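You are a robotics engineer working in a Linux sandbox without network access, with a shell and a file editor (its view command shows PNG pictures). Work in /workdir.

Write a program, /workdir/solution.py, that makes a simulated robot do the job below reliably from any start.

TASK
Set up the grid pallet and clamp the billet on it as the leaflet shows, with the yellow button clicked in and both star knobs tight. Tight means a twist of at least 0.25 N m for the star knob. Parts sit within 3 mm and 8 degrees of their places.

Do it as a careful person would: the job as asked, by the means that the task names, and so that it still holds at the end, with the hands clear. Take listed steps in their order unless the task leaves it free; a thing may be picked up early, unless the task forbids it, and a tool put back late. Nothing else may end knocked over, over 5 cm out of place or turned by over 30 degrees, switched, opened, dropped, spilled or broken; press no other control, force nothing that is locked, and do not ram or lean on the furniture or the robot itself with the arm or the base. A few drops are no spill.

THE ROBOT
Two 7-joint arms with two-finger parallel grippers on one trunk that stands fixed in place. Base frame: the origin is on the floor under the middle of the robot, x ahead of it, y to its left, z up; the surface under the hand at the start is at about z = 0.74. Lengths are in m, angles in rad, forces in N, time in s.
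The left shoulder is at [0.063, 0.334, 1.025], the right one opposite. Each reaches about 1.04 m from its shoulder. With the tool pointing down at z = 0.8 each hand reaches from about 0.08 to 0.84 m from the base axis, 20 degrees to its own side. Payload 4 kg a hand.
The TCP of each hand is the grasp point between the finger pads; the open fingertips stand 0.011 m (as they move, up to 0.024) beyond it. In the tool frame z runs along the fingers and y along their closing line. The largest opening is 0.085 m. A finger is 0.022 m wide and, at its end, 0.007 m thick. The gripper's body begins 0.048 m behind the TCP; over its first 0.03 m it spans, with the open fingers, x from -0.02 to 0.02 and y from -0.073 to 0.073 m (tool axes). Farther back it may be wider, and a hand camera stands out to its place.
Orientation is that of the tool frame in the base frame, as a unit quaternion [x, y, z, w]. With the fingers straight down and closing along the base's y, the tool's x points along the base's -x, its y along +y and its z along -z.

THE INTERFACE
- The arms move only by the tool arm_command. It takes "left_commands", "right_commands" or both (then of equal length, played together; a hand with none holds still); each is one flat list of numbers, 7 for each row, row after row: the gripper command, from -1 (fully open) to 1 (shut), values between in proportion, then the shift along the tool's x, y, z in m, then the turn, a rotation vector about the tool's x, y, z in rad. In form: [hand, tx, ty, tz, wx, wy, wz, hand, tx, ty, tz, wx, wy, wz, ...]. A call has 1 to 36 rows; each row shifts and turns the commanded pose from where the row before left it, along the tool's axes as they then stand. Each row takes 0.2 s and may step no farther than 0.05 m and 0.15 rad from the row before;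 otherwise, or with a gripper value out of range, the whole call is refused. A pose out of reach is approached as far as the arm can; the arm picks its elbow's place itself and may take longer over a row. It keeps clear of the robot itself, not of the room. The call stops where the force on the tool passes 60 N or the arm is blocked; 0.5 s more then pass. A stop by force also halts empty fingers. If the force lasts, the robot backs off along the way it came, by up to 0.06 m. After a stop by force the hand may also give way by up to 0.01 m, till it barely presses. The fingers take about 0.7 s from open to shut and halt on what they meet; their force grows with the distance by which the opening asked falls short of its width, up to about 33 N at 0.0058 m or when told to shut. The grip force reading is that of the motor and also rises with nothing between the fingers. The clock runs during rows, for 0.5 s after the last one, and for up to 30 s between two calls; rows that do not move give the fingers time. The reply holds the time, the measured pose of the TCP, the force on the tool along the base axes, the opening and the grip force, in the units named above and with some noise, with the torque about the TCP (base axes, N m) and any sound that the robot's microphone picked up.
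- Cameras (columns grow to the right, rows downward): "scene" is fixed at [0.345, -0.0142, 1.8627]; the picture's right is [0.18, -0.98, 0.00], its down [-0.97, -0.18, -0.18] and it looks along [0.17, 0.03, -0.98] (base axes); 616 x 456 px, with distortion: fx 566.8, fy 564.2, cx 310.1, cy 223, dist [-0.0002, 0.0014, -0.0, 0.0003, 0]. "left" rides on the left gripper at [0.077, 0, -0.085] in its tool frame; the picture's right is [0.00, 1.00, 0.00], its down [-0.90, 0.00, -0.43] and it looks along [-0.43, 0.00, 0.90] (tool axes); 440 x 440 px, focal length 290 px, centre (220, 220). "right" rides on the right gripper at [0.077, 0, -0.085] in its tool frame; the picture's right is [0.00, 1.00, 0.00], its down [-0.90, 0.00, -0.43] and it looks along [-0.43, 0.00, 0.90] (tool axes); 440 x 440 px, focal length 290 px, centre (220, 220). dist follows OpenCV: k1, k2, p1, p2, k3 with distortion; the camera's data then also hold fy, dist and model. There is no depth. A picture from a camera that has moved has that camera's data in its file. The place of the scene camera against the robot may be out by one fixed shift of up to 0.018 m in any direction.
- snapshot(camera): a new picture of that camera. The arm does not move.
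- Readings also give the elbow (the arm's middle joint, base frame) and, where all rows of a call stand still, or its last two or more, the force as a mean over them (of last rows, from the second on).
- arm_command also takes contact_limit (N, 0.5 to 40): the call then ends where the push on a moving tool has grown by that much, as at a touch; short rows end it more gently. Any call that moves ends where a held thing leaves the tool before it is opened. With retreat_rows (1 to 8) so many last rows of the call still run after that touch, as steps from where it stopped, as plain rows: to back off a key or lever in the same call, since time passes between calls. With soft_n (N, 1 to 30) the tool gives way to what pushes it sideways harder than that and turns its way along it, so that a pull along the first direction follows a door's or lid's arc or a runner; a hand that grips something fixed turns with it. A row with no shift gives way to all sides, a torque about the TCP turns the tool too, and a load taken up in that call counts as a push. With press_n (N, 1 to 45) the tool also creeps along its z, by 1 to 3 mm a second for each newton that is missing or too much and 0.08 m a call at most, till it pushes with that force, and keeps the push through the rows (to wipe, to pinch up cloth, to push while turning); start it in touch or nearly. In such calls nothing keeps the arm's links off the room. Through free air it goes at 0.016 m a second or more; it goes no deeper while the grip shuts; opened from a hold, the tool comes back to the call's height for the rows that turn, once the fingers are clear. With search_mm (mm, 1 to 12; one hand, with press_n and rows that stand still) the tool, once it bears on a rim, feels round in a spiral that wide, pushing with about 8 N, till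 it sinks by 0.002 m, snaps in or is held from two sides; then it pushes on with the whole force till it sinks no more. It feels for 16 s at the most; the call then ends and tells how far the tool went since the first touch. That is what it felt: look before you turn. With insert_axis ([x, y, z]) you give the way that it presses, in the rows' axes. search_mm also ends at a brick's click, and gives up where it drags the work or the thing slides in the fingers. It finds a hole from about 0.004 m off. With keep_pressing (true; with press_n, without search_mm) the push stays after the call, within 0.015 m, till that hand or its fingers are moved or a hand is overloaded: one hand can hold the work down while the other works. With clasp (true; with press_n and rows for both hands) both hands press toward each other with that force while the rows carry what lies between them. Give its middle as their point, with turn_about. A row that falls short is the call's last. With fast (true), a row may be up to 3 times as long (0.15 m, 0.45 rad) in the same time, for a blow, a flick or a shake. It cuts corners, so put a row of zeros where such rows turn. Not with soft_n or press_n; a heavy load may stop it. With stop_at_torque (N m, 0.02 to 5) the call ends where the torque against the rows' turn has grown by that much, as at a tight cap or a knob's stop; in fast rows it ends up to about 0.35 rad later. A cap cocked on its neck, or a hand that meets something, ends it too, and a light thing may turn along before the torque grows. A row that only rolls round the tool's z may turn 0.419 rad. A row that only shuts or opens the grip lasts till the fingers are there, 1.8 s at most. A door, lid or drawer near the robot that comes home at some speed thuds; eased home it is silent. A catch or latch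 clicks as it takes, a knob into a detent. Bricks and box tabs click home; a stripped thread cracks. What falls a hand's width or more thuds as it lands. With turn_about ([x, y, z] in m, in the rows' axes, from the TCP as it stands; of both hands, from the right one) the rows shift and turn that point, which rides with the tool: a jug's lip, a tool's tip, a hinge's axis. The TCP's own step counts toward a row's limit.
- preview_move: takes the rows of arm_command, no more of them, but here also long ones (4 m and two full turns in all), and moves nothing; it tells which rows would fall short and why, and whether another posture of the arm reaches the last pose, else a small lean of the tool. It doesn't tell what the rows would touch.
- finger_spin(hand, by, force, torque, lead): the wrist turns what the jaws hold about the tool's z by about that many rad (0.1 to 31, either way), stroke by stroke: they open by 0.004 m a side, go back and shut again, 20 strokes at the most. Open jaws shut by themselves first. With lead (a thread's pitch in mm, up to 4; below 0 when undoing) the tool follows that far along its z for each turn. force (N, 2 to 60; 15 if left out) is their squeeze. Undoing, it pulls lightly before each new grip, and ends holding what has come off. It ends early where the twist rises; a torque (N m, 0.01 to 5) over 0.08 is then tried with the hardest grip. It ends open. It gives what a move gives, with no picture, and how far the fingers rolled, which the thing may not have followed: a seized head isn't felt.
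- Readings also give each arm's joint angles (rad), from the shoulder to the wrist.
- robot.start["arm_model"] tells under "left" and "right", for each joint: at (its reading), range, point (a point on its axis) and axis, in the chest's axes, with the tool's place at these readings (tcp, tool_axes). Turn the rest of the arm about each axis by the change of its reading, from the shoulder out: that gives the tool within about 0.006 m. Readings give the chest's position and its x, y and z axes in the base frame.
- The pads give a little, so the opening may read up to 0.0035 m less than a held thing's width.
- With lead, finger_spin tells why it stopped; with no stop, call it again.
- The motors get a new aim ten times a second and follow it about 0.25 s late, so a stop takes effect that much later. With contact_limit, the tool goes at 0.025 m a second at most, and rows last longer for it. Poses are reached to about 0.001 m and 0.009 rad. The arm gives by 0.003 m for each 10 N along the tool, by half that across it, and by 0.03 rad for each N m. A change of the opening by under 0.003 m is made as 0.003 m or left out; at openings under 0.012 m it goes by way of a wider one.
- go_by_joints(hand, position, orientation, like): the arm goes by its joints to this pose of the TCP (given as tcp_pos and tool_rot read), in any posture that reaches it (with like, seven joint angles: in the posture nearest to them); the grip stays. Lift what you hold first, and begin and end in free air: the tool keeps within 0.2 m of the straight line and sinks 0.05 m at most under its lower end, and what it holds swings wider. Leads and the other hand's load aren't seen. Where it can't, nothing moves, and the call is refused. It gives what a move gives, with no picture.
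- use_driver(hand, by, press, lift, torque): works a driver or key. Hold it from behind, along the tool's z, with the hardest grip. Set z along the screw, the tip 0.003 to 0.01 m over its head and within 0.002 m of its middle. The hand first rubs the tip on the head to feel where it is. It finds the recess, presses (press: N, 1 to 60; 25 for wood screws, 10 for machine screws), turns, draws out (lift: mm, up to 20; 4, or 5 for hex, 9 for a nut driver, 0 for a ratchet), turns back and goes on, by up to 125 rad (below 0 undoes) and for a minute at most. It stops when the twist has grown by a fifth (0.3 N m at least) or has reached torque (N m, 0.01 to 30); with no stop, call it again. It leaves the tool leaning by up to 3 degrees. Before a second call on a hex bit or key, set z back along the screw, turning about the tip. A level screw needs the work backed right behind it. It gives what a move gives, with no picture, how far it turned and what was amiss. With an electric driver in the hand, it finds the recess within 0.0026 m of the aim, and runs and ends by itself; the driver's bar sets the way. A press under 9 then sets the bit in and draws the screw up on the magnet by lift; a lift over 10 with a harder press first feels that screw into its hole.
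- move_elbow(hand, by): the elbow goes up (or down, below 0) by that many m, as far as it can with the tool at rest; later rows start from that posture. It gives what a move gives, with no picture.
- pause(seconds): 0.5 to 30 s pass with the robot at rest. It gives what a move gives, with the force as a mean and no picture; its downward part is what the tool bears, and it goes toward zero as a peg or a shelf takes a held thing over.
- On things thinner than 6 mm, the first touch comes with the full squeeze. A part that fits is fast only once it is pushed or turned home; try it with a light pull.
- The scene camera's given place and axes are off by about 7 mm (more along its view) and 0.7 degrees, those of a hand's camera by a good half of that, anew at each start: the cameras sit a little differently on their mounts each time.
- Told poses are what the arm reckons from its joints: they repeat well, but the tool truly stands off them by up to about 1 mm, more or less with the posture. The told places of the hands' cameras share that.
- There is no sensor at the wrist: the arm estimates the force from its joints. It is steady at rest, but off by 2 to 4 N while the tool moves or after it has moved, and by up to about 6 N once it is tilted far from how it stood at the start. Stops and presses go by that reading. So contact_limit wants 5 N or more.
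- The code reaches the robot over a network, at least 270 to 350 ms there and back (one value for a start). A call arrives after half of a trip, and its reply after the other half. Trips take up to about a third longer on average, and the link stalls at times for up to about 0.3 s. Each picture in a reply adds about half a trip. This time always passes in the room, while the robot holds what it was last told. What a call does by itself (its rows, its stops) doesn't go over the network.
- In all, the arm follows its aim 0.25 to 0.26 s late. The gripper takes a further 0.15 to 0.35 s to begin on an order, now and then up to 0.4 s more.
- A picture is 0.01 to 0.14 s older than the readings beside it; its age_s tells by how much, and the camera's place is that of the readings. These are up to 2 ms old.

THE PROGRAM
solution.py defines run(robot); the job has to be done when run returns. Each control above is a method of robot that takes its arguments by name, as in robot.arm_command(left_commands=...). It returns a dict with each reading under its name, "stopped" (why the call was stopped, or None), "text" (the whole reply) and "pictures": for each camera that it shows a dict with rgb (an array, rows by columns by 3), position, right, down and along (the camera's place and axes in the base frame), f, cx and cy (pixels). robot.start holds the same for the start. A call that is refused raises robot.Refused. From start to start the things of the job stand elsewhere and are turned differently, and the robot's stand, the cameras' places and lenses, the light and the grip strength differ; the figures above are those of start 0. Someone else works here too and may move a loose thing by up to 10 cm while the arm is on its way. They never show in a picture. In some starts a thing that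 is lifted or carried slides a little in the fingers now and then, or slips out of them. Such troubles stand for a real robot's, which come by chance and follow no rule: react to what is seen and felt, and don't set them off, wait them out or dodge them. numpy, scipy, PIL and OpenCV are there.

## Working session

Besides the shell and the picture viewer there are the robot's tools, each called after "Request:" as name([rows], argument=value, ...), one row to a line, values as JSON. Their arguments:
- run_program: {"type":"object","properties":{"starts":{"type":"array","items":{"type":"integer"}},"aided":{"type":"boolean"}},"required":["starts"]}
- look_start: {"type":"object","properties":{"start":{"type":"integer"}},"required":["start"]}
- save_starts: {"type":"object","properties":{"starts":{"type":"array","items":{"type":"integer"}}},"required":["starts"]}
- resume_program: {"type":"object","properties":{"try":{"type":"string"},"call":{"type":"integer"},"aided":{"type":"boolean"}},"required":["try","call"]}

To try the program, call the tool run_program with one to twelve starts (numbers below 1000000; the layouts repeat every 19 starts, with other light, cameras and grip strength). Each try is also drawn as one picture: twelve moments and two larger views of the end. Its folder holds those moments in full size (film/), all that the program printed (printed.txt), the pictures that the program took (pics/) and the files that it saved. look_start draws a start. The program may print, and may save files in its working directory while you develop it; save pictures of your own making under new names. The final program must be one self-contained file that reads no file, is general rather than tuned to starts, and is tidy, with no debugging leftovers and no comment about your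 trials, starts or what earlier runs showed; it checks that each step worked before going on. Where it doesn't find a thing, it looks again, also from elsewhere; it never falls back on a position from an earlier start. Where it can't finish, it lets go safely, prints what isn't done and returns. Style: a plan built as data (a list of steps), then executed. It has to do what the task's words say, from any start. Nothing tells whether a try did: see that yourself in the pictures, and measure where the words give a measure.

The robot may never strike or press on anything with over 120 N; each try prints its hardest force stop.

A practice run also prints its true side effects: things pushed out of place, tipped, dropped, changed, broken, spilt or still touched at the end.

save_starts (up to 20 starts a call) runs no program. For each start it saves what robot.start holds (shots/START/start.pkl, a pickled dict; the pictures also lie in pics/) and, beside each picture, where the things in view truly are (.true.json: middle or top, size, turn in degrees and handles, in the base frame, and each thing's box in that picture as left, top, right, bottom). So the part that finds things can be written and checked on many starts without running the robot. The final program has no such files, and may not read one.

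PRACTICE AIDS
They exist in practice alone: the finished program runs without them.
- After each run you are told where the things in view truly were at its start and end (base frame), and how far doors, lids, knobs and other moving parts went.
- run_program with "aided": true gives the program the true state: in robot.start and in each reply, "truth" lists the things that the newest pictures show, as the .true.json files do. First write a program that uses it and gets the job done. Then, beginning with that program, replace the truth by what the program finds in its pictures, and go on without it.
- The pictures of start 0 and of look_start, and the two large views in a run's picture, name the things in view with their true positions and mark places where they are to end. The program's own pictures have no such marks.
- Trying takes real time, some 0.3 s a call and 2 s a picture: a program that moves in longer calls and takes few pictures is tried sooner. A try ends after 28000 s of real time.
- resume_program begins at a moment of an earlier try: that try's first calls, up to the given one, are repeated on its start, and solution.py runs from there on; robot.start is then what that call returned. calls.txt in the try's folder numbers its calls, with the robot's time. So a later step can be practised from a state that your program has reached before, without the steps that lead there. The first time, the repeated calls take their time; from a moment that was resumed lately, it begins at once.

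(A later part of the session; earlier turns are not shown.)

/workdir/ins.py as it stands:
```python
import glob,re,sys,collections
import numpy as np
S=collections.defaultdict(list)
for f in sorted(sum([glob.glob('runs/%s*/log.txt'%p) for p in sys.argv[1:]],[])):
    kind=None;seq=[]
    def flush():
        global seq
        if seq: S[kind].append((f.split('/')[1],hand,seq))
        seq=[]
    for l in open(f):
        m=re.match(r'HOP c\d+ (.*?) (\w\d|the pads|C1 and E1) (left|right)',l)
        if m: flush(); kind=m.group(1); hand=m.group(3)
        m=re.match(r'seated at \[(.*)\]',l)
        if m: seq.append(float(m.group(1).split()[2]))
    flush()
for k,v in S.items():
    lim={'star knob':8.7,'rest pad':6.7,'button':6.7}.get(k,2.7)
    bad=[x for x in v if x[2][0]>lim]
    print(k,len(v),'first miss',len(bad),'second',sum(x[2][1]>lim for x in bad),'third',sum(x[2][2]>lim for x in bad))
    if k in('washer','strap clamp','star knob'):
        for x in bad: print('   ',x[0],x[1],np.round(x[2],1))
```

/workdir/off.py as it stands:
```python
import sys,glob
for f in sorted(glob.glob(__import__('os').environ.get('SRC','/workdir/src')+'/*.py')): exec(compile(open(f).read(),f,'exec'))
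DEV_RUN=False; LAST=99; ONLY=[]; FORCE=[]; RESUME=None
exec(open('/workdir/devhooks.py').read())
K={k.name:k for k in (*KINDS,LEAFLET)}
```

```bash
cd /workdir; sed -n '/STEP 17 /,/MISHAP/p' runs/030_start4010/log.txt | grep -v 'c travel\|c elbow' | sed -E 's/ q \[[^]]*\]//' | cut -c1-260 | sed -n '9,60p'; sed -n '/STEP 17 /,/STEP 19/p' runs/029_start73/log.txt | grep -v 'c travel\|c elbow' | sed -E 's/ q \[[^]]*\]//' | cut -c1-260 | grep -B2 -A1 'seated\|held first'
```

```text
   c423 t868 r n2 {'contact_limit': 7} err [-0.4 -0.3 -0.2] [ 1 -8 -3] F [1. 0. 1.] w30.0 
   c424 t869 r n1  err [-0.1 -0.1  0.4] [ 1 -8 -3] F [1. 0. 1.] w22.0 
   c425 t872 r n10 {'contact_limit': 12} err [ 0.4 -0.1  0.9] [ 1 -8 -3] F [ 0.  1. -2.] w22.0 
   c426 t875 r n10  err [-0.6  0.   0.1] [ 0 -1 -3] F [1. 0. 1.] w22.0 
 fit#129 held washer s0.70 d [-1.5  0.1 -0.5] r [ 0.   0.5 -0. ]
 fit#130 pallet pallet s0.85 d [1.  0.5 1.8] r [-0.3 -0.   0.1]
   c428 t877 r n3 {'contact_limit': 7} err [-0.3 -0.3  0.2] [ 4 -4 -4] F [ 0. -1.  0.] w22.0 
 fit#131 held washer s0.68 d [-0.  0. -0.] r [0.  0.1 0. ]
 fit#132 pallet pallet s0.86 d [0.2 0.  0.2] r [-0.   0.1  0. ]
   c430 t879 r n1 {'contact_limit': 8} err [0.4 0.2 0.7] [-1 -4 -4] F [ 0. -1. -0.] w22.0 
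   c431 t880 r n13 {'contact_limit': 6} err [ 0.   0.7 21.6] [-3 -3 -4] F [-0. -1.  2.] w22.0 row 4 (right hand): touch
seated at [ 0.015  0.677 20.123]
   c432 t884 r n15 {'contact_limit': 12} err [ 0.9  0.9 15.3] [-1 -4 -4] F [-1.  1.  1.] w21.2 row 12 (right hand): touch
seated at [ 1.015  0.977 13.823]
   c433 t893 r n3 {'press_n': 8, 'search_mm': 3} err [ 0.7 -0.  -0.8] [ 16 -17   2] F [1. 2. 2.] w21.2 the right tool went since the first touch: [-0.0002, -0.0005, 0.0001] | row 3 (right hand): it sank and bears again, or is held from two sides
seated at [ 0.815  0.077 13.023]
   c434 t895 r n3 {'contact_limit': 12} err [-0.4 -0.3  0.5] [ 0  0 -3] F [ 1. -0. -2.] w21.2 
   c435 t896 r n1  err [-0.2  0.2 -0.9] [ 0 -2  0] F [1. 0. 0.] w21.2 
 fit#133 held first washer s0.20 d [-1.1  0.  -0.4] r [-0.  -0.3  0. ]
 fit#134 held washer s0.38 d [-0.3 -0.   8.1] r [0. 8. 0.]
 fit#135 pallet pallet s0.85 d [ 0.  -0.  -0.1] r [-0.  0. -0.]
   c437 t897 r n1 {'contact_limit': 8} err [-0.2  0.3  0.2] [ 1 -4  0] F [ 1. -1.  1.] w21.2 
   c438 t900 r n13 {'contact_limit': 6} err [ 1.1  0.8 14.8] [ 1 -4  0] F [1. 1. 2.] w21.2 row 8 (right hand): touch
seated at [ 1.068  0.762 13.323]
   c439 t902 r n10 {'contact_limit': 12} err [ 1.   0.6 14.8] [ 4 -9  0] F [1. 0. 3.] w21.2 row 7 (right hand): touch
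seated at [ 0.868  0.762 13.323]
   c440 t911 r n3 {'press_n': 8, 'search_mm': 3} err [ 1.6  1.  -0.1] [-12  10   1] F [1. 0. 1.] w21.2 the right tool went since the first touch: [0.0004, 0.0004, 0.0] | row 3 (right hand): it sank and bears again, or is held from two sides
seated at [ 1.468  1.162 13.223]
   c441 t912 r n3 {'contact_limit': 12} err [ 0.3 -1.2 -0.6] [0 0 0] F [1. 0. 0.] w21.2 
   c442 t913 r n1  err [-0.1  0.4 -1.3] [-1  1  2] F [ 2.  0. -1.] w21.2 
 fit#136 held first washer s0.21 d [-0.9  0.4 -0.4] r [ 0.  -0.6 -0. ]
 fit#137 held washer s0.42 d [-0.1 -0.1  7.1] r [ 0.   6.8 -0. ]
 fit#138 pallet pallet s0.85 d [0.1 0.1 0.2] r [-0.  0.  0.]
   c444 t915 r n2 {'contact_limit': 8} err [0.3 0.2 0.5] [0 0 1] F [0. 0. 0.] w21.2 
   c445 t918 r n13 {'contact_limit': 6} err [0.6 0.1 7.4] [0 0 1] F [1. 1. 2.] w21.2 row 13 (right hand): touch
seated at [0.645 0.089 5.946]
   c446 t920 r n5 {'contact_limit': 12} err [0.5 0.1 7.2] [-1 -3  1] F [-0. -2. 13.] w21.2 
seated at [0.545 0.089 5.746]
   c447 t930 r n3 {'press_n': 8, 'search_mm': 3} err [ 3.7  9.2 -9.6] [ 29 -15   6] F [ 0. -0.  2.] w21.2 the right tool went since the first touch: [0.0038, 0.0091, -0.0095] | row 3 (right hand): it sank and bears again, or is held from two sides
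seated at [ 4.245  9.289 -3.854]
   c448 t931 r n1  err [ 0.   0.  -0.1] [0 0 0] F [ 0. -0.  1.] w30.4 
   c449 t932 r n2  err [ 0.3 -0.2 -0.2] [0 0 0] F [-0. -0. -0.] w30.4 
 fit#139 pallet pallet s0.82 d [0.1 0.  0. ] r [ 0.1 -0.  -0. ]
 fit#140 placed e-26 washer s0.08 d [ 0.7 -1.1 -0. ] r [ 0.  -0.  -1.8]
   c452 t938 r n13  err [-0.4  0.2 -0.4] [ 1 -3  2] F [-1.  0.  0.] w84.8 
   c455 t944 r n13  err [-0.3  0.4  0.3] [ 5 -5  2] F [-0. -2.  1.] w84.8 
   c457 t948 r n13  err [ 0.9 -0.5 -0.3] [ 0 -3  1] F [ 0. -0.  0.] w84.8 
 fit#141 pallet pallet s0.87 d [ 0.4  0.  -0.3] r [ 0.1  0.2 -0.1]
 fit#142 placed e-70 washer s0.19 d [-0.1  0.7  0.3] r [ 0.  -0.  -3.7]
 fit#143 placed e-64 washer s0.21 d [0.1 1.8 0. ] r [10.5 -1.4 -3.7]
 fit#144 sight washer s0.52 d [ 7.2 12.9  0.1] r [ -0.1   0.3 124.8]
MISHAP the washer doesn't sit right
   c363 t748 r n10 {'contact_limit': 12} err [-0.   0.3 -0.4] [-5 -3 -1] F [-0. -0. -2.] w21.6 
   c364 t751 r n9  err [-0.1 -0.4  0.3] [ 0 -4 -1] F [-0.  1. -3.] w21.6 
 fit#128 held first washer s0.67 d [-1.8 -0.1 -0.7] r [-0.  -0.9 -0. ]
 fit#129 held washer s0.67 d [-1.8 -0.1 -0.7] r [-0.  -0.9 -0. ]
--
   c368 t755 r n1 {'contact_limit': 8} err [-0.4 -0.   0.1] [-2  2 -2] F [-0.  2. -2.] w21.6 
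   c369 t757 r n13 {'contact_limit': 6} err [ 0.   0.3 21.9] [-2  2 -2] F [-1.  2. -1.] w21.6 row 5 (right hand): touch
seated at [ 0.017  0.283 20.38 ]
   c370 t760 r n15 {'contact_limit': 12} err [ 0.9  1.5 16.7] [ 5 -6 -2] F [-1.  2. -2.] w21.3 row 11 (right hand): touch
seated at [ 0.817  1.483 15.18 ]
   c371 t766 r n3 {'press_n': 8, 'search_mm': 3} err [-1.2  0.3 -2.5] [ 11 -23   0] F [-1.  2. -2.] w21.3 the right tool went since the first touch: [-0.0011, -0.0005, -0.0007] | row 3 (right hand): it sank and bears again, or is held from two sides
seated at [-1.283  0.283 12.68 ]
   c372 t768 r n3 {'contact_limit': 12} err [ 0.2 -0.1  0.4] [ 1 -2  0] F [ 0. -1. -2.] w21.3 
   c373 t768 r n1  err [ 0.  -0.  -0.6] [-3 -3  0] F [-1. -1. -2.] w21.3 
 fit#133 held first washer s0.35 d [ 0.7 -0.1  0.1] r [-0.  -0.8 -0. ]
 fit#134 held washer s0.63 d [ 0.5  0.1 -2.6] r [ -0.  -16.8   0. ]
--
   c378 t774 r n1  err [-0.2  0.   0.5] [-2 -2  0] F [ 1. -1. -3.] w21.3 
   c379 t776 r n13 {'contact_limit': 6} err [-1.   0.2 11.6] [-2 -4  0] F [ 0. -1. -2.] w21.3 row 9 (right hand): touch
seated at [-0.988  0.19  10.109]
   c380 t779 r n8 {'contact_limit': 12} err [-1.   0.1  4.1] [-4 -4  2] F [-3. -2.  5.] w21.3 
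seated at [-0.988  0.09   2.609]
seated at [-0.988  0.09   2.609]
   c381 t780 r n1  err [0.2 0.1 0.3] [0 0 0] F [ 2. -1. -1.] w30.5 
--
   c392 t801 r n10 {'contact_limit': 12} err [ 0.1 -0.4  0.9] [7 4 2] F [-1.  0. -3.] w21.6 
   c393 t805 r n13  err [-0.4 -0.5 -1.8] [ 4  5 -3] F [-0. -3. -2.] w21.6 
 fit#139 held first washer s0.76 d [-2.   0.  -0.6] r [0. 1. 0.]
 fit#140 held washer s0.76 d [-2.   0.  -0.6] r [0. 1. 0.]
--
   c400 t812 r n1  err [ 0.1  0.2 -0.1] [ 0  0 -3] F [ 0. -2. -4.] w21.6 
   c401 t813 r n12 {'contact_limit': 6} err [ 0.8  0.2 22. ] [ 0  0 -3] F [-0. -2. -3.] w21.6 row 4 (right hand): touch
seated at [ 0.835  0.181 20.464]
   c402 t816 r n15 {'contact_limit': 12} err [-0.3 -0.2 15.1] [ 3  3 -3] F [-0. -2. -0.] w21.3 row 8 (right hand): touch
seated at [-0.165 -0.119 13.564]
   c403 t826 r n3 {'press_n': 8, 'search_mm': 3} err [-2.  -0.4 -1.4] [ 13 -14   9] F [-1. -2. -1.] w21.3 the right tool went since the first touch: [-0.0018, -0.0004, -0.0019] | row 3 (right hand): it sank and bears again, or is held from two sides
seated at [-1.865 -0.319 12.164]
   c404 t827 r n3 {'contact_limit': 12} err [ 1.2 -0.2  1.6] [ 0 -4 -2] F [-0. -2. -2.] w21.3 
   c405 t828 r n1  err [ 0.3  0.1 -0.5] [-2 -2 -3] F [ 0. -0. -1.] w21.3 
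 fit#144 held first washer s0.34 d [-0.   0.2 -0. ] r [ 0.  -0.2  0. ]
 fit#145 held washer s0.34 d [0.  0.3 0.3] r [ 0.  -1.5 -0. ]
--
   c409 t832 r n1  err [0.  0.  0.3] [-3 -4 -3] F [-0.  1. -1.] w21.3 
   c410 t834 r n13 {'contact_limit': 6} err [ 0.3 -0.2 18. ] [-3 -4 -3] F [-1.  2. -2.] w21.3 row 7 (right hand): touch
seated at [ 0.287 -0.205 16.506]
   c411 t837 r n13 {'contact_limit': 12} err [-1.7  0.4  0.5] [-2  0 -1] F [-5.  2.  1.] w21.3 
seated at [-1.613  0.395 -0.994]
seated at [-1.613  0.395 -0.994]
   c412 t839 r n1  err [-0.7  0.2  0. ] [-2  0 -3] F [-2.  1. -1.] w30.5 
```

```bash
cd /workdir; sed -n 1,137p src/e_arm.py
```

```text
# ---------------------------------------------------------------- the arms

MAX_ROWS = 36
CLEARANCE = 0.016
THREAD_PITCH = 1.25         # mm
PARK = {"left": frame(tool_rotation(0.4, 0.1), (0.42, 0.56, 1.04)),
        "right": frame(tool_rotation(-0.4, 0.1), (0.42, -0.56, 1.04))}


class Mishap(Exception):
    """Something didn't go as planned; the job can go on after a fresh look."""

    def __init__(self, what, tool=None):
        super().__init__(what)
        self.tool = tool        # the pose of the tool that is to blame, if any


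def aimed(point, yaw, tilt, distance):
    """The tool's pose that has the point in the middle of its camera's picture."""
    tool = frame(tool_rotation(yaw, tilt), point)
    return shifted(tool, -tool[:3, :3] @ apply(CAMERA, Z * distance))


def paths_between(start, end, shoulder):
    """Ways from one pose to another: the yaw goes round either way, and the hand may straighten or draw in."""
    a, b = (np.r_[pose[:3, 3], tool_angles(pose[:3, :3])] for pose in (start, end))
    turn, inward = wrap(b[3] - a[3]), unit(shoulder[:2] - (a + b)[:2] / 2)
    for yaw, straighten, draw_in in product((turn, turn - 2 * np.pi * np.sign(turn)), (0, 1), (0, 0.1, 0.2)):
        b[3] = a[3] + yaw
        count = int(max(norm(b[:3] - a[:3]) / 0.02, norm(b[3:] - a[3:]) / 0.07)
                    + 6 * straighten + 60 * draw_in) // 2 * 2 + 2
        share = np.linspace(0, 1, count + 1)[:, None]
        points = a + (b - a) * share
        bulge = np.sin(np.pi * share)
        points[:, 4:] *= 1 - straighten * bulge
        points[:, :2] += draw_in * bulge * inward
        yield np.array([frame(tool_rotation(*point[3:]), point[:3]) for point in points])


class Arm:
    """One arm, with its camera and what it holds."""

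    def __init__(self, robot, hand):
        self.robot, self.hand, self.reply = robot, hand, robot.start
        self.aim = self.pose                    # the commanded pose; friction keeps the tool a little off it
        self.opening = FULL_OPENING
        # Where the camera is said to be in the tool frame, and how far it is found to be off.
        self.lens = apply(inv(self.pose), np.array(robot.start["pictures"][hand]["position"]))
        self.mount = np.zeros(6)
        self.snapped = False                    # whether a snap was heard while it moved
        self.load, self.held = None, None       # the thing in the fingers, and its pose in the tool frame

    def reading(self, name):
        return np.array(self.reply[f"{self.hand}_{name}"])

    @property
    def pose(self):
        return frame(Rotation.from_quat(self.reading("tool_rot")).as_matrix(), self.reading("tcp_pos"))

    @property
    def width(self):
        return float(self.reading("width"))

    @property
    def joints(self):
        return self.reading("joint angles") * JOINT_SIGNS[self.hand]

    @property
    def points(self):
        """Points all over the hand and its load, in the tool frame."""
        points = hand_points(round(self.width / MM), round((self.width if self.load else self.opening) / MM))[::3]
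        return np.r_[points, apply(self.held, self.load.shape.edges[:, POINT])] if self.load else points

    def check_load(self):
        if self.load:
            self.load.pose = self.pose @ self.held
            if self.width < 4 * MM or "left the tool" in (self.reply["stopped"] or ""):
                raise Mishap(f"the {self.load.kind.name} slipped out of the fingers")

    def call(self, control, **arguments):
        try:
            self.reply = getattr(self.robot, control)(**arguments)
        except self.robot.Refused as refusal:
            raise Mishap(f"{control} was refused: {refusal}") from refusal
        self.snapped |= "heard: snap" in self.reply["text"]

    def send(self, track, **options):
        """Plays the rows that lead through a track of poses; tells why the call was stopped, if it was."""
        track = [self.aim, *track]
        moves = [inv(a) @ b for a, b in zip(track, track[1:])]
        rows = [[1 - 2 * self.opening / FULL_OPENING, *move[:3, 3], *rotvec(move[:3, :3])] for move in moves]
        self.call("arm_command", **{f"{self.hand}_commands": np.round(rows, 7).ravel().tolist()}, **options)
        log_move(self, track[-1], len(rows), options)  #DEV
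        pose, stopped = self.pose, self.reply["stopped"]
        if "on the row's line" in self.reply["text"]:
            self.aim = min((between(a, b, share) for a, b in zip(track, track[1:]) for share in np.linspace(0, 1, 21)),
                           key=lambda aim: norm((aim - pose)[:3, 3]))
        elif stopped or "press_n" in options or not is_near(pose, track[-1], 0.004, 0.04):
            self.aim = pose
        else:
            self.aim = shifted(track[-1], 0.6 * (track[-1] is not track[0]) * (pose - track[-1])[:3, 3])
        self.check_load()
        return stopped

    def follow(self, poses, step=0.049, **options):
        """Moves through the poses in straight lines; tells why it stopped short, if it did."""
        track = []
        for a, b in zip([self.aim, *poses], poses):
            move = inv(a) @ b
            count = int(max(norm(move[:3, 3]) / step, norm(rotvec(move[:3, :3])) / 0.145)) + 1
            track += [between(a, b, (row + 1) / count) for row in range(count)]
        while track:
            gap = inv(self.aim) @ track[0]
            if not is_near(gap, np.eye(4), 0.0499, 0.149):
                track.insert(0, between(self.aim, track[0], 0.5))
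                continue
            rows, track = track[:MAX_ROWS], track[MAX_ROWS:]
            if stopped := self.send(rows, **options):
                return stopped
        return None

    def feel(self, poses, step=0.005, force=7):
        """Moves gently; tells whether it touched something on the way."""
        return bool(self.follow(poses, step, contact_limit=force))

    def feel_to(self, height, step=0.005, force=7):
        """Moves gently up or down to a height; tells whether it touched something on the way."""
        return self.feel([at_height(self.aim, height)], step, force)

    def home_in(self, goal, tolerance=0.5 * MM):
        """Takes up what friction leaves between the tool and a goal that it has gone to."""
        for _ in range(5):
            if norm((self.pose - goal)[:2, 3]) > tolerance:
                self.follow([goal])
```

```bash
cd /workdir; cat >> ins.py <<'E'
for k,v in S.items():
    lim={'star knob':8.7,'rest pad':6.7,'button':6.7}.get(k,2.7)
    if k not in('washer','strap clamp','star knob'):
        print(k,' '.join('%.0f>%.0f>%.0f'%tuple(x[2][:3]) for x in v if x[2][0]>lim))
E
python3 ins.py 028 029 030 | tail -6; grep -h "^   washer\|^   heel post\|^   strap\|^   rest pad\|^   button\|^   stop pin\|^   star\|^   side" runs/02[6-9]*/log.txt runs/030*/log.txt | awk '{s=substr($NF,2); if (s<0.56) print}' | sort | head -50
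```

```text
rest pad 10>0>0 11>0>0 12>1>1 9>-0>-0 10>10>0 9>0>0 10>0>0 11>11>0 12>1>1 11>11>1 9>-1>-1 10>10>0 11>11>1 9>0>0 10>10>-1 10>10>-0 10>-0>-0 11>11>-0 11>10>1 10>1>1 10>10>-1 9>-0>-0 10>8>-1 8>0>0
stop pin 8>-0>-0 10>0>0 11>0>0 11>1>1 11>11>-0 10>10>0 10>10>0 10>1>1 11>11>-0 10>9>0 9>-0>-0 11>11>0 10>0>0 11>11>-0 12>12>2 12>11>0 10>0>0 10>9>0 10>1>1 10>9>-1 11>11>-0 10>10>-0 9>9>-1 11>11>0
heel post 12>12>1 10>10>1 12>12>2 11>1>1 10>1>1 10>0>0 12>0>0 10>10>1 11>1>1 10>10>-1 10>9>0
button 9>2>2 10>10>-1 9>4>4 11>11>2 10>10>-1 12>11>6
billet 
side jaw 10>1>1 12>12>1 11>9>-1 10>8>1 12>12>1 11>10>1 10>9>-1 11>11>0 10>1>1 10>10>-0 10>8>-0 9>1>1
   rest pad [0.311 0.148 0.749] tilt 68 yaw 179 s0.53
   rest pad [0.37  0.032 0.749] tilt 90 yaw 60 s0.55
   rest pad [0.381 0.146 0.749] tilt 68 yaw -93 s0.51
   rest pad [0.585 0.132 0.748] tilt 90 yaw 164 s0.50
   rest pad [0.761 0.147 0.755] tilt 180 yaw -180 s0.52
   side jaw [ 0.326 -0.404  0.76 ] tilt 0 yaw -98 s0.55
   strap clamp [ 0.577 -0.008  0.795] tilt 180 yaw 88 s0.51
   strap clamp [0.514 0.066 0.772] tilt 180 yaw -78 s0.46
   washer [ 0.659 -0.276  0.755] tilt 0 yaw -0 s0.40
   washer [ 0.755 -0.346  0.754] tilt 90 yaw 104 s0.40
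   washer [ 0.941 -0.078  0.751] tilt 90 yaw -175 s0.40
   washer [0.739 0.154 0.751] tilt 90 yaw 44 s0.41
   washer [0.743 0.212 0.757] tilt 0 yaw -0 s0.53
```

```bash
cd /workdir; cat devhooks.py; cat build.py; cat gh.py; ls runs | cut -d_ -f1 | sort | uniq -c | tr '\n' ' '; grep -c slipped runs/02[89]*/log.txt runs/030*/log.txt | awk -F: '{s+=$2; n+=($2>0)} END {print s, n, NR}'; grep -h "MISHAP.*slipped" runs/02[3-9]*/log.txt runs/030*/log.txt | sort | uniq -c
```

```text
# ---- development hooks
import pickle, time, os, sys
np.set_printoptions(precision=3, suppress=True, linewidth=220)
LOGF = open('log.txt', 'w') if DEV_RUN else sys.stdout
VIEWS, FITS = [], []
def fmt(a):
    if isinstance(a, (float, np.floating)): return '%.3f' % a
    return str(a)
def log(*a):
    if a[0] in ('travel','elbow'): a = ('   c',) + a
    LOGF.write(' '.join(map(fmt, a)) + '\n'); LOGF.flush()
NCALL = [0]
def log_move(arm, goal, n, options):
    e = arm.pose
    o = {k: v for k, v in options.items() if k != 'insert_axis'}
    txt = arm.reply['text'].split('\n')
    extra = [l for l in txt if not l.startswith(('left_', 'right_', 'time_s', 'chest', 'left joints', 'right joints', 'left joint', 'right joint'))]
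    log('   c%d t%.0f' % (NCALL[0], arm.reply['time_s']), arm.hand[0], 'n%d' % n, o or '', 'err', np.round((e - goal)[:3, 3] * 1000, 1), np.round(rotvec(e[:3, :3] @ goal[:3, :3].T) * 1000).astype(int), 'F', arm.reading('force').round(0), 'w%.1f' % (arm.reading('width') * 1000), 'q', arm.joints.round(1), ' | '.join(extra).replace('the force on the tool changed by as much as was asked','touch').split('; the commanded pose')[0].replace('stopped in row','row')[:400])
def log_view(arm, view):
    view.index = len(VIEWS); VIEWS.append(dict(hand=arm.hand, opening=float(arm.reading('width')), mount=arm.mount, lens=view.lens, call=NCALL[0]))
def log_things(things):
    for t in things: log('  ', t.kind.name, t.centre, 'tilt %.0f yaw %.0f s%.2f' % (np.degrees(np.arccos(t.pose[2, 2].clip(-1, 1))), np.degrees(yaw_of(t.pose)), t.support))
def log_fit(label, kind, prior, match, views, axes=np.eye(4)):
    c = kind.shape.centre
    d = (apply(match.pose, c) - apply(prior, c)) @ axes[:3, :3]
    r = rotvec(match.pose[:3, :3] @ prior[:3, :3].T) @ axes[:3, :3]
    log(' fit#%d' % len(FITS), label, kind.name, 's%.2f' % match.support, 'd', (d * 1000).round(1), 'r', np.degrees(r).round(1))
    FITS.append(dict(label=label, kind=kind.name, prior=prior, pose=match.pose, views=[v.index for v in views], things=pack(JOB[0].things)))
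    pickle.dump((VIEWS, FITS), open('fits.pkl', 'wb'))
def log_hop(step, thing, hop):
    log('HOP c%d' % NCALL[0], step.kind.name, step.place, hop.hand, 'last' if hop.last else 'stop', 'cost %.1f' % hop.cost, 'from', thing.centre, np.degrees(tool_angles((hop.source @ hop.grip)[:3, :3])).round(), 'to', hop.target[:3, 3], np.degrees(tool_angles((hop.target @ hop.grip)[:3, :3])).round(), 'w%.0f' % (hop.width * 1000))
def pack(things): return [(t.kind.name, t.pose, t.support, tuple(ALL.index(s) for s in t.steps if s)) for t in things]
def unpack(things): return [Thing({k.name: k for k in (*KINDS, LEAFLET)}[n], p, s, tuple(ALL[i] for i in st)) for n, p, s, st in things]
ALL = list(PLAN)
PLAN[:] = [ALL[i] for i in ONLY] if ONLY else ALL[:LAST]
JOB = []
class Counting:
    def __init__(s, robot): s._r = robot
    def __getattr__(s, name):
        a = getattr(s._r, name)
        if not callable(a) or name == 'Refused': return a
        def f(*args, **kw):
            NCALL[0] += 1
            return a(*args, **kw)
        return f
def dev_robot(robot):
    r = Counting(robot)
    if RESUME:
        r.start = robot.pause(seconds=0.5); r.start['pictures'] = {h: dict(position=(0, 0, 0)) for h in HANDS}
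    return r
def dev_begin(job):
    JOB.append(job)
    JOB.append(time.time())
    if RESUME:
        st = pickle.loads(RESUME); job.things = unpack(st['things']); NCALL[0] = st['call'] + 1
        for h, arm in job.arms.items(): arm.mount[:] = st['mounts'][h]; arm.opening = st['grips'][h]
        job.lost = [({k.name: k for k in (*KINDS, LEAFLET)}[n], p) for n, p in st['lost']]
        for h, arm in job.arms.items(): arm.aim = st['aims'][h]; arm.lens = st['lens'][h]
        job.arm = job.arms[st['hand']]; job.shunned = st['shunned']
        return True
def dev_step(job, step, attempt):
    index = ALL.index(step)
    if attempt == 1:
        log('STEP', index, step, 'call', NCALL[0], 'real %.0f' % (time.time() - JOB[1])); MISHAPS[0] = 0
    pickle.dump(dict(things=pack(job.things), call=NCALL[0], hand=job.arm.hand, shunned=job.shunned, mounts={h: a.mount for h, a in job.arms.items()}, grips={h: a.opening for h, a in job.arms.items()}, lens={h: a.lens for h, a in job.arms.items()}, aims={h: a.aim for h, a in job.arms.items()}, lost=[(k.name, p) for k, p in job.lost]), open('state%02d%s.pkl' % (index, 'abcdefghijklmnopqrstuvwxyz'[attempt - 1] if attempt > 1 else ''), 'wb'))
    return MISHAPS[0] >= MAXM or time.time() - JOB[1] > MAXT
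MISHAPS = [0]
def log_mishap(m):
    log('MISHAP', m); MISHAPS[0] += 1
def dev_end(job):
    log('END real %.0f' % (time.time() - JOB[1]))
    pickle.dump(dict(things=pack(job.things), mounts={h: a.mount for h, a in job.arms.items()}), open('state99.pkl', 'wb'))
    pickle.dump((VIEWS, FITS), open('fits.pkl', 'wb'))

_plan = Job.plan
def plan_forced(job, step):
    if ALL.index(step) in FORCE:
        FORCE.remove(ALL.index(step)); log('FORCED'); return None
    T = time.time(); r = _plan(job, step)
    if not r: log('NO WAY', '%.0fs' % (time.time() - T))
    return r
Job.plan = plan_forced
"""build.py [final] [last=N] [resume=run/stateNN.pkl]"""
import glob,sys,pickle,re
a=dict(x.split('=') if '=' in x else (x,1) for x in sys.argv[1:])
src=''.join(open(f).read() for f in sorted(glob.glob('/workdir/src/*.py')))
if 'final' in a:
    out=[];ded=False
    for l in src.split('\n'):
        if l.endswith('#DEV'): ded=l.strip().startswith('if not dev_begin'); continue
        out.append(l[4:] if ded else l); ded=False
    src=re.sub(r'\n{4,}','\n\n\n','\n'.join(out))
else:
    res=open(a['resume'],'rb').read() if 'resume' in a else None
    if res: print('call',pickle.loads(res)['call'])
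    src+='\nDEV_RUN=True\nFORCE=[%s]\nONLY=[%s]\nLAST=%s\nMAXM=%s\nMAXT=%s\nRESUME=%r\n'%(a.get('force',''),a.get('only',''),a.get('last',99),a.get('maxm',4),a.get('maxt',1800),res)+open('/workdir/devhooks.py').read()
open('/workdir/solution.py','w').write(src); compile(src,'s','exec')
from fv import *
import off,re
for d in sorted(glob.glob('runs/02[0-9]_*/log.txt')):
    R=None; nfit=0
    for l in open(d):
        if l.startswith(' fit#'): nfit+=1
        m=re.match(r'closer (.*) \[(.*)\] lacking (\d) (\[.*\])',l)
        if m and m[3]!='0' and m[1]!='leaflet' and 'start79' not in d and 'start98' not in d:
            R=R or Run(d.split('/')[1]); idx=eval(m[4])
            if not idx: continue
            kind=K[m[1]]; p=np.array(m[2].split(),float)
            things=unpack(R.F[max(nfit-1,0)]['things'])
            things=[t for t in things if not (t.kind is kind and norm((t.centre-p)[:2])<0.03)]
            t=recognise(kind,p,[R.view(i) for i in idx],things)
            print(d.split('/')[1],m[1],p,'s%.2f'%t.support,'tilt %.0f'%np.degrees(np.arccos(t.pose[2,2].clip(-1,1))),flush=True)
      1 002       1 003       1 004       1 005       1 006       4 007      12 008       3 009       4 011       1 012       4 013       4 014       1 015       1 016       1 017       3 018       2 019       4 020       4 021       4 022       8 023       8 024       8 025       1 026       1 027       8 028      12 029      12 030 16 8 32
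      2 MISHAP the billet slipped out of the fingers
      2 MISHAP the button slipped out of the fingers
      5 MISHAP the heel post slipped out of the fingers
     12 MISHAP the rest pad slipped out of the fingers
      2 MISHAP the side jaw slipped out of the fingers
      4 MISHAP the stop pin slipped out of the fingers
      4 MISHAP the strap clamp slipped out of the fingers
      2 MISHAP the washer slipped out of the fingers
```

```bash
cd /workdir; cp -r src src_old6; grep -n "holds(" src/*.py | cut -c1-170; grep -n "core" src/b_shapes*.py | head; cat ed.py; grep -h "sight" runs/02[6-9]*/log.txt runs/030*/log.txt | grep -v 'start79\|start98' | sed -E 's/.*sight (.*) s([0-9.]+) d.*/\2 \1/' | sort -n | awk '$1<0.56' | tr '\n' ';'
```

```text
src/c_view3.py:160:    def holds(self, points, margin):
src/c_view3.py:229:    under = [base for base in bases if kind not in FLAT_TOPS and base.holds(np.r_[point[:2], base.top - 2 * MM], 0.02)]
src/c_view3.py:240:            if match.evidence > best.evidence and not any(other.holds(centre, 0.002) for other in known):
src/d_reach.py:97:        return bool(self.leaflet) and Thing(NOOK, self.leaflet.pose).holds(points, margin)
src/d_reach.py:120:                                  if all(side.holds(points, margin * MM) for side in sides)), 0)
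src/f_job.py:79:        on_foot = any(foot.holds(np.r_[thing.centre[:2], foot.centre[2]], 0) for foot in feet)
src/f_job.py:272:        strays = [thing for thing in loose if self.pallet.holds(np.r_[thing.centre[:2], TABLE_Z + 0.01], 0)]
src/b_shapes.py:44:    """A piece of a shape: its edges for the cameras, and a convex core that hides things."""
src/b_shapes.py:47:    core: np.ndarray
def sub(f,a,b):
    f='/workdir/src/'+f if not f.startswith('/') else f
    s=open(f).read(); assert s.count(a)==1,(f,s.count(a),a); open(f,'w').write(s.replace(a,b))
def cut(f,a,b,new):
    f='/workdir/src/'+f if not f.startswith('/') else f
    s=open(f).read(); i=s.index(a); j=s.index(b,i+1) if b else len(s); open(f,'w').write(s[:i]+new+s[j:])
0.00 washer;0.03 rest pad;0.03 washer;0.04 rest pad;0.07 rest pad;0.07 rest pad;0.08 heel post;0.19 washer;0.20 billet;0.25 washer;0.26 rest pad;0.29 strap clamp;0.30 washer;0.31 rest pad;0.32 rest pad;0.32 washer;0.33 strap clamp;0.33 strap clamp;0.35 rest pad;0.35 rest pad;0.35 rest pad;0.36 washer;0.38 billet;0.40 washer;0.41 strap clamp;0.42 billet;0.42 washer;0.43 washer;0.44 strap clamp;0.48 washer;0.50 rest pad;0.52 washer;0.54 washer;0.55 washer;
```

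```bash
cd /workdir; sed -n '156,260p' src/e_arm.py; sed -n '60,150p' src/d_reach.py
```

```text
    def set_opening(self, opening):
        self.opening = opening
        self.send([self.aim])

    def look(self):
        view = View(self.robot.snapshot(camera=self.hand)["pictures"][self.hand], self.lens, self.mount, self.width)
        log_view(self, view)  #DEV
        return view

    def straighten(self):
        """Brings the elbow back on top, from where it drifts as the arm moves."""
        if abs(self.joints[2]) > 0.45:
            self.call("move_elbow", hand=self.hand, by=0.3)
            log("elbow", self.joints)  #DEV

    @property
    def is_twisted(self):
        """Whether the shoulder has swung over backward, from where straightening doesn't bring it back."""
        return self.joints[1] < -0.6 or abs(self.joints[2]) > 1.9

    def untwist(self, goal):
        """Goes by the joints to a pose in free air, and into the usual posture."""
        self.call("go_by_joints", hand=self.hand, position=goal[:3, 3].tolist(),
                  orientation=Rotation.from_matrix(goal[:3, :3]).as_quat().tolist(),
                  like=(posture(self.hand, goal) * JOINT_SIGNS[self.hand]).tolist())
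        self.aim = self.pose
        log("untwisted", self.joints)  #DEV

    def backed_out(self, pose, relief):
        """The pose itself or, if the leaflet hangs over it, one so far back along the fingers that it doesn't."""
        points = self.points
        for margin in (3 * MM, *[25 * MM] * 20):
            if not relief.overhangs(apply(pose, points), margin):
                break
            pose = pose @ flat(0, 0, -0.01)
        return pose

    def clear_above(self, pose, relief):
        """The lowest pose over this one in which hand and load are clear of everything."""
        pose = self.backed_out(pose, relief)
        return raised(pose, max(0, CLEARANCE - relief.gaps(pose[None], self.points)[0, -1]))

    def way_down(self, pose, relief):
        """The poses that lead down to one that the hand is clear above."""
        entry = self.backed_out(pose, relief)
        return [at_height(entry, self.aim[2, 3]), entry] + [pose] * (entry is not pose)

    def way_up(self, relief):
        """The poses that lead up till the hand is clear."""
        outside = self.backed_out(self.aim, relief)
        return [outside] * (outside is not self.aim) + [self.clear_above(outside, relief)]

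    def rise(self, relief, force=12):
        """Goes up gently till it is clear; tells whether something held it back."""
        way = self.way_up(relief)
        return self.feel(way, force=force) and self.pose[2, 3] < way[-1][2, 3] - 3 * MM

    def travel(self, goal, relief):
        """Goes to a clear pose, as low as the relief allows and within the arm's reach."""
        self.straighten()
        best, least, points = None, np.inf, self.points
        for path in paths_between(self.aim, goal, SHOULDER[self.hand]):
            if len(path) / 20 >= least:
                continue
            needed = path[:, 2, 3] + CLEARANCE - relief.gaps(path, points)[:, -1]
            apart = abs(np.subtract.outer(*[np.arange(len(path))] * 2))
            lifts = ((needed - 0.008 * (apart - 1).clip(0)).max(1) - path[:, 2, 3]).clip(0)
            path[:, 2, 3] += lifts
            angles = np.unwrap(posture(self.hand, path), axis=0)
            angles[:, 6] += 2 * np.pi * np.round((self.joints[6] - angles[0, 6]) / (2 * np.pi))
            strains = np.minimum(strain(angles), 20)
            cost = len(path) / 20 + 4 * lifts.mean() + strains.mean() + strains[len(path) // 4:].max() / 2
            if cost < least:
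                best, least = (path, lifts), cost
        path, lifts = best
        log("travel", len(path), least, lifts.max())  #DEV
        poses = [path[0]] * 2 * int(lifts[0] > 0.003) + list(path[2::2]) + [path[-1]] * int(lifts[-1] > MM) + [goal] * 2
        stopped = self.follow(poses)
        if not stopped and is_near(self.aim, goal, 0.04, 0.2) and not is_near(self.aim, goal, 0.004, 0.04):
            self.straighten()
            stopped = self.follow([goal], 0.01)
        if stopped or not is_near(self.pose, goal, 0.004, 0.04):
            raise Mishap(f"the {self.hand} hand didn't get there: {stopped or 'it fell short'}", goal)
    def __init__(self, things, floor=TABLE_Z):
        self.things, self.floor = things, floor
        self.leaflet = next((thing for thing in things if thing.kind is LEAFLET), None)
        height = np.full(self.CELLS, floor, np.float32)
        for thing in things:
            for solid in thing.shape.solids:
                corners = apply(thing.pose, solid.corners)
                outline = cv2.convexHull(self.cells(corners)[:, ::-1].astype(np.int32))
                mask = cv2.fillConvexPoly(np.zeros(self.CELLS, np.uint8), outline, 1)
                if thing.kind is LEAFLET:
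                    cv2.polylines(mask, [outline], True, 1, 8)
                    corners = corners + 0.03 * Z
                cells = np.nonzero(mask)
                roofs = np.array([plane for plane in hull_planes(corners) if plane[2] > 0.2])
                places = self.CORNER + np.transpose(cells) * MM
                top = (-(places @ roofs[:, :2].T + roofs[:, 3]) / roofs[:, 2]).min(1)
                height[cells] = np.maximum(height[cells], top.clip(None, corners[:, 2].max()))
        self.heights = np.stack([cv2.dilate(height, cv2.getStructuringElement(cv2.MORPH_ELLIPSE, (2 * margin + 1,) * 2))
                                 for margin in self.MARGINS])

    def cells(self, points):
        return ((points[..., :2] - self.CORNER) / MM + 0.5).astype(int).clip(0, self.CELLS - 1)

    def gaps(self, poses, points):
        """For each pose and margin, the least height of the points over the relief."""
        gaps, heights = np.zeros((len(poses), len(self.MARGINS))), self.heights.reshape(len(self.MARGINS), -1)
        poses, points = np.float32(poses), np.float32(np.r_[points.T, np.ones((1, len(points)))])
        batch = 1 + 30000 // points.shape[1]
        for first in range(0, len(poses), batch):
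            x, y, z = np.moveaxis(poses[first:first + batch, :3] @ points, 1, 0)
            row, column = (((along - np.float32(corner)) / MM + 0.5).clip(0, count - 1).astype(int)
                           for along, corner, count in zip((x, y), self.CORNER, self.CELLS))
            gaps[first:first + batch] = (z - heights.take(row * self.CELLS[1] + column, axis=1)).min(-1).T
        return gaps

    def overhangs(self, points, margin):
        """Whether the leaflet hangs over any of the points."""
        return bool(self.leaflet) and Thing(NOOK, self.leaflet.pose).holds(points, margin)

    def crowding(self, tools, width):
        """What it costs to have the hand there, round a thing of that width; infinite where there is no room."""
        if self.overhangs(tools[:, :3, 3], 0.02):
            return self.crowding_under_leaflet(tools, width)
        gaps = self.gaps(tools, pinch_points(width)[::13])
        hopeful = gaps[:, 0] >= 1.5 * MM
        gaps[hopeful] = self.gaps(tools[hopeful], pinch_points(width))
        tight = ((3 * MM - gaps[:, :3]) / (1.5 * MM)).clip(0, 1)
        blind = self.gaps(tools, np.linspace(0.25, 0.9, 16)[:, None] * CAMERA[:3, 3])[:, 1] < 0
        return np.where(gaps[:, 0] < 1.5 * MM, np.inf, tight @ [0.3, 0.8, 0.3] + 0.6 * blind)

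    def crowding_under_leaflet(self, tools, width):
        """The same for a hand that has to come in along its fingers, under the leaflet's edge."""
        foot = Thing(FOOT, at_height(self.leaflet.pose, self.floor))
        beneath = Relief([foot if thing is self.leaflet else thing for thing in self.things], self.floor)
        costs = beneath.crowding(tools, width)
        way_in = np.concatenate([pinch_points(width) - Z * back for back in np.arange(0, 0.12, 0.02)])
        sides = [Thing(side, self.leaflet.pose) for side in (SLOPE, NOOK)]
        for index in np.flatnonzero(np.isfinite(costs)):
            points = apply(tools[index], way_in)
            costs[index] += next((cost for margin, cost in ((2, np.inf), (6, 4), (12, 1))
                                  if all(side.holds(points, margin * MM) for side in sides)), 0)
        return costs
```

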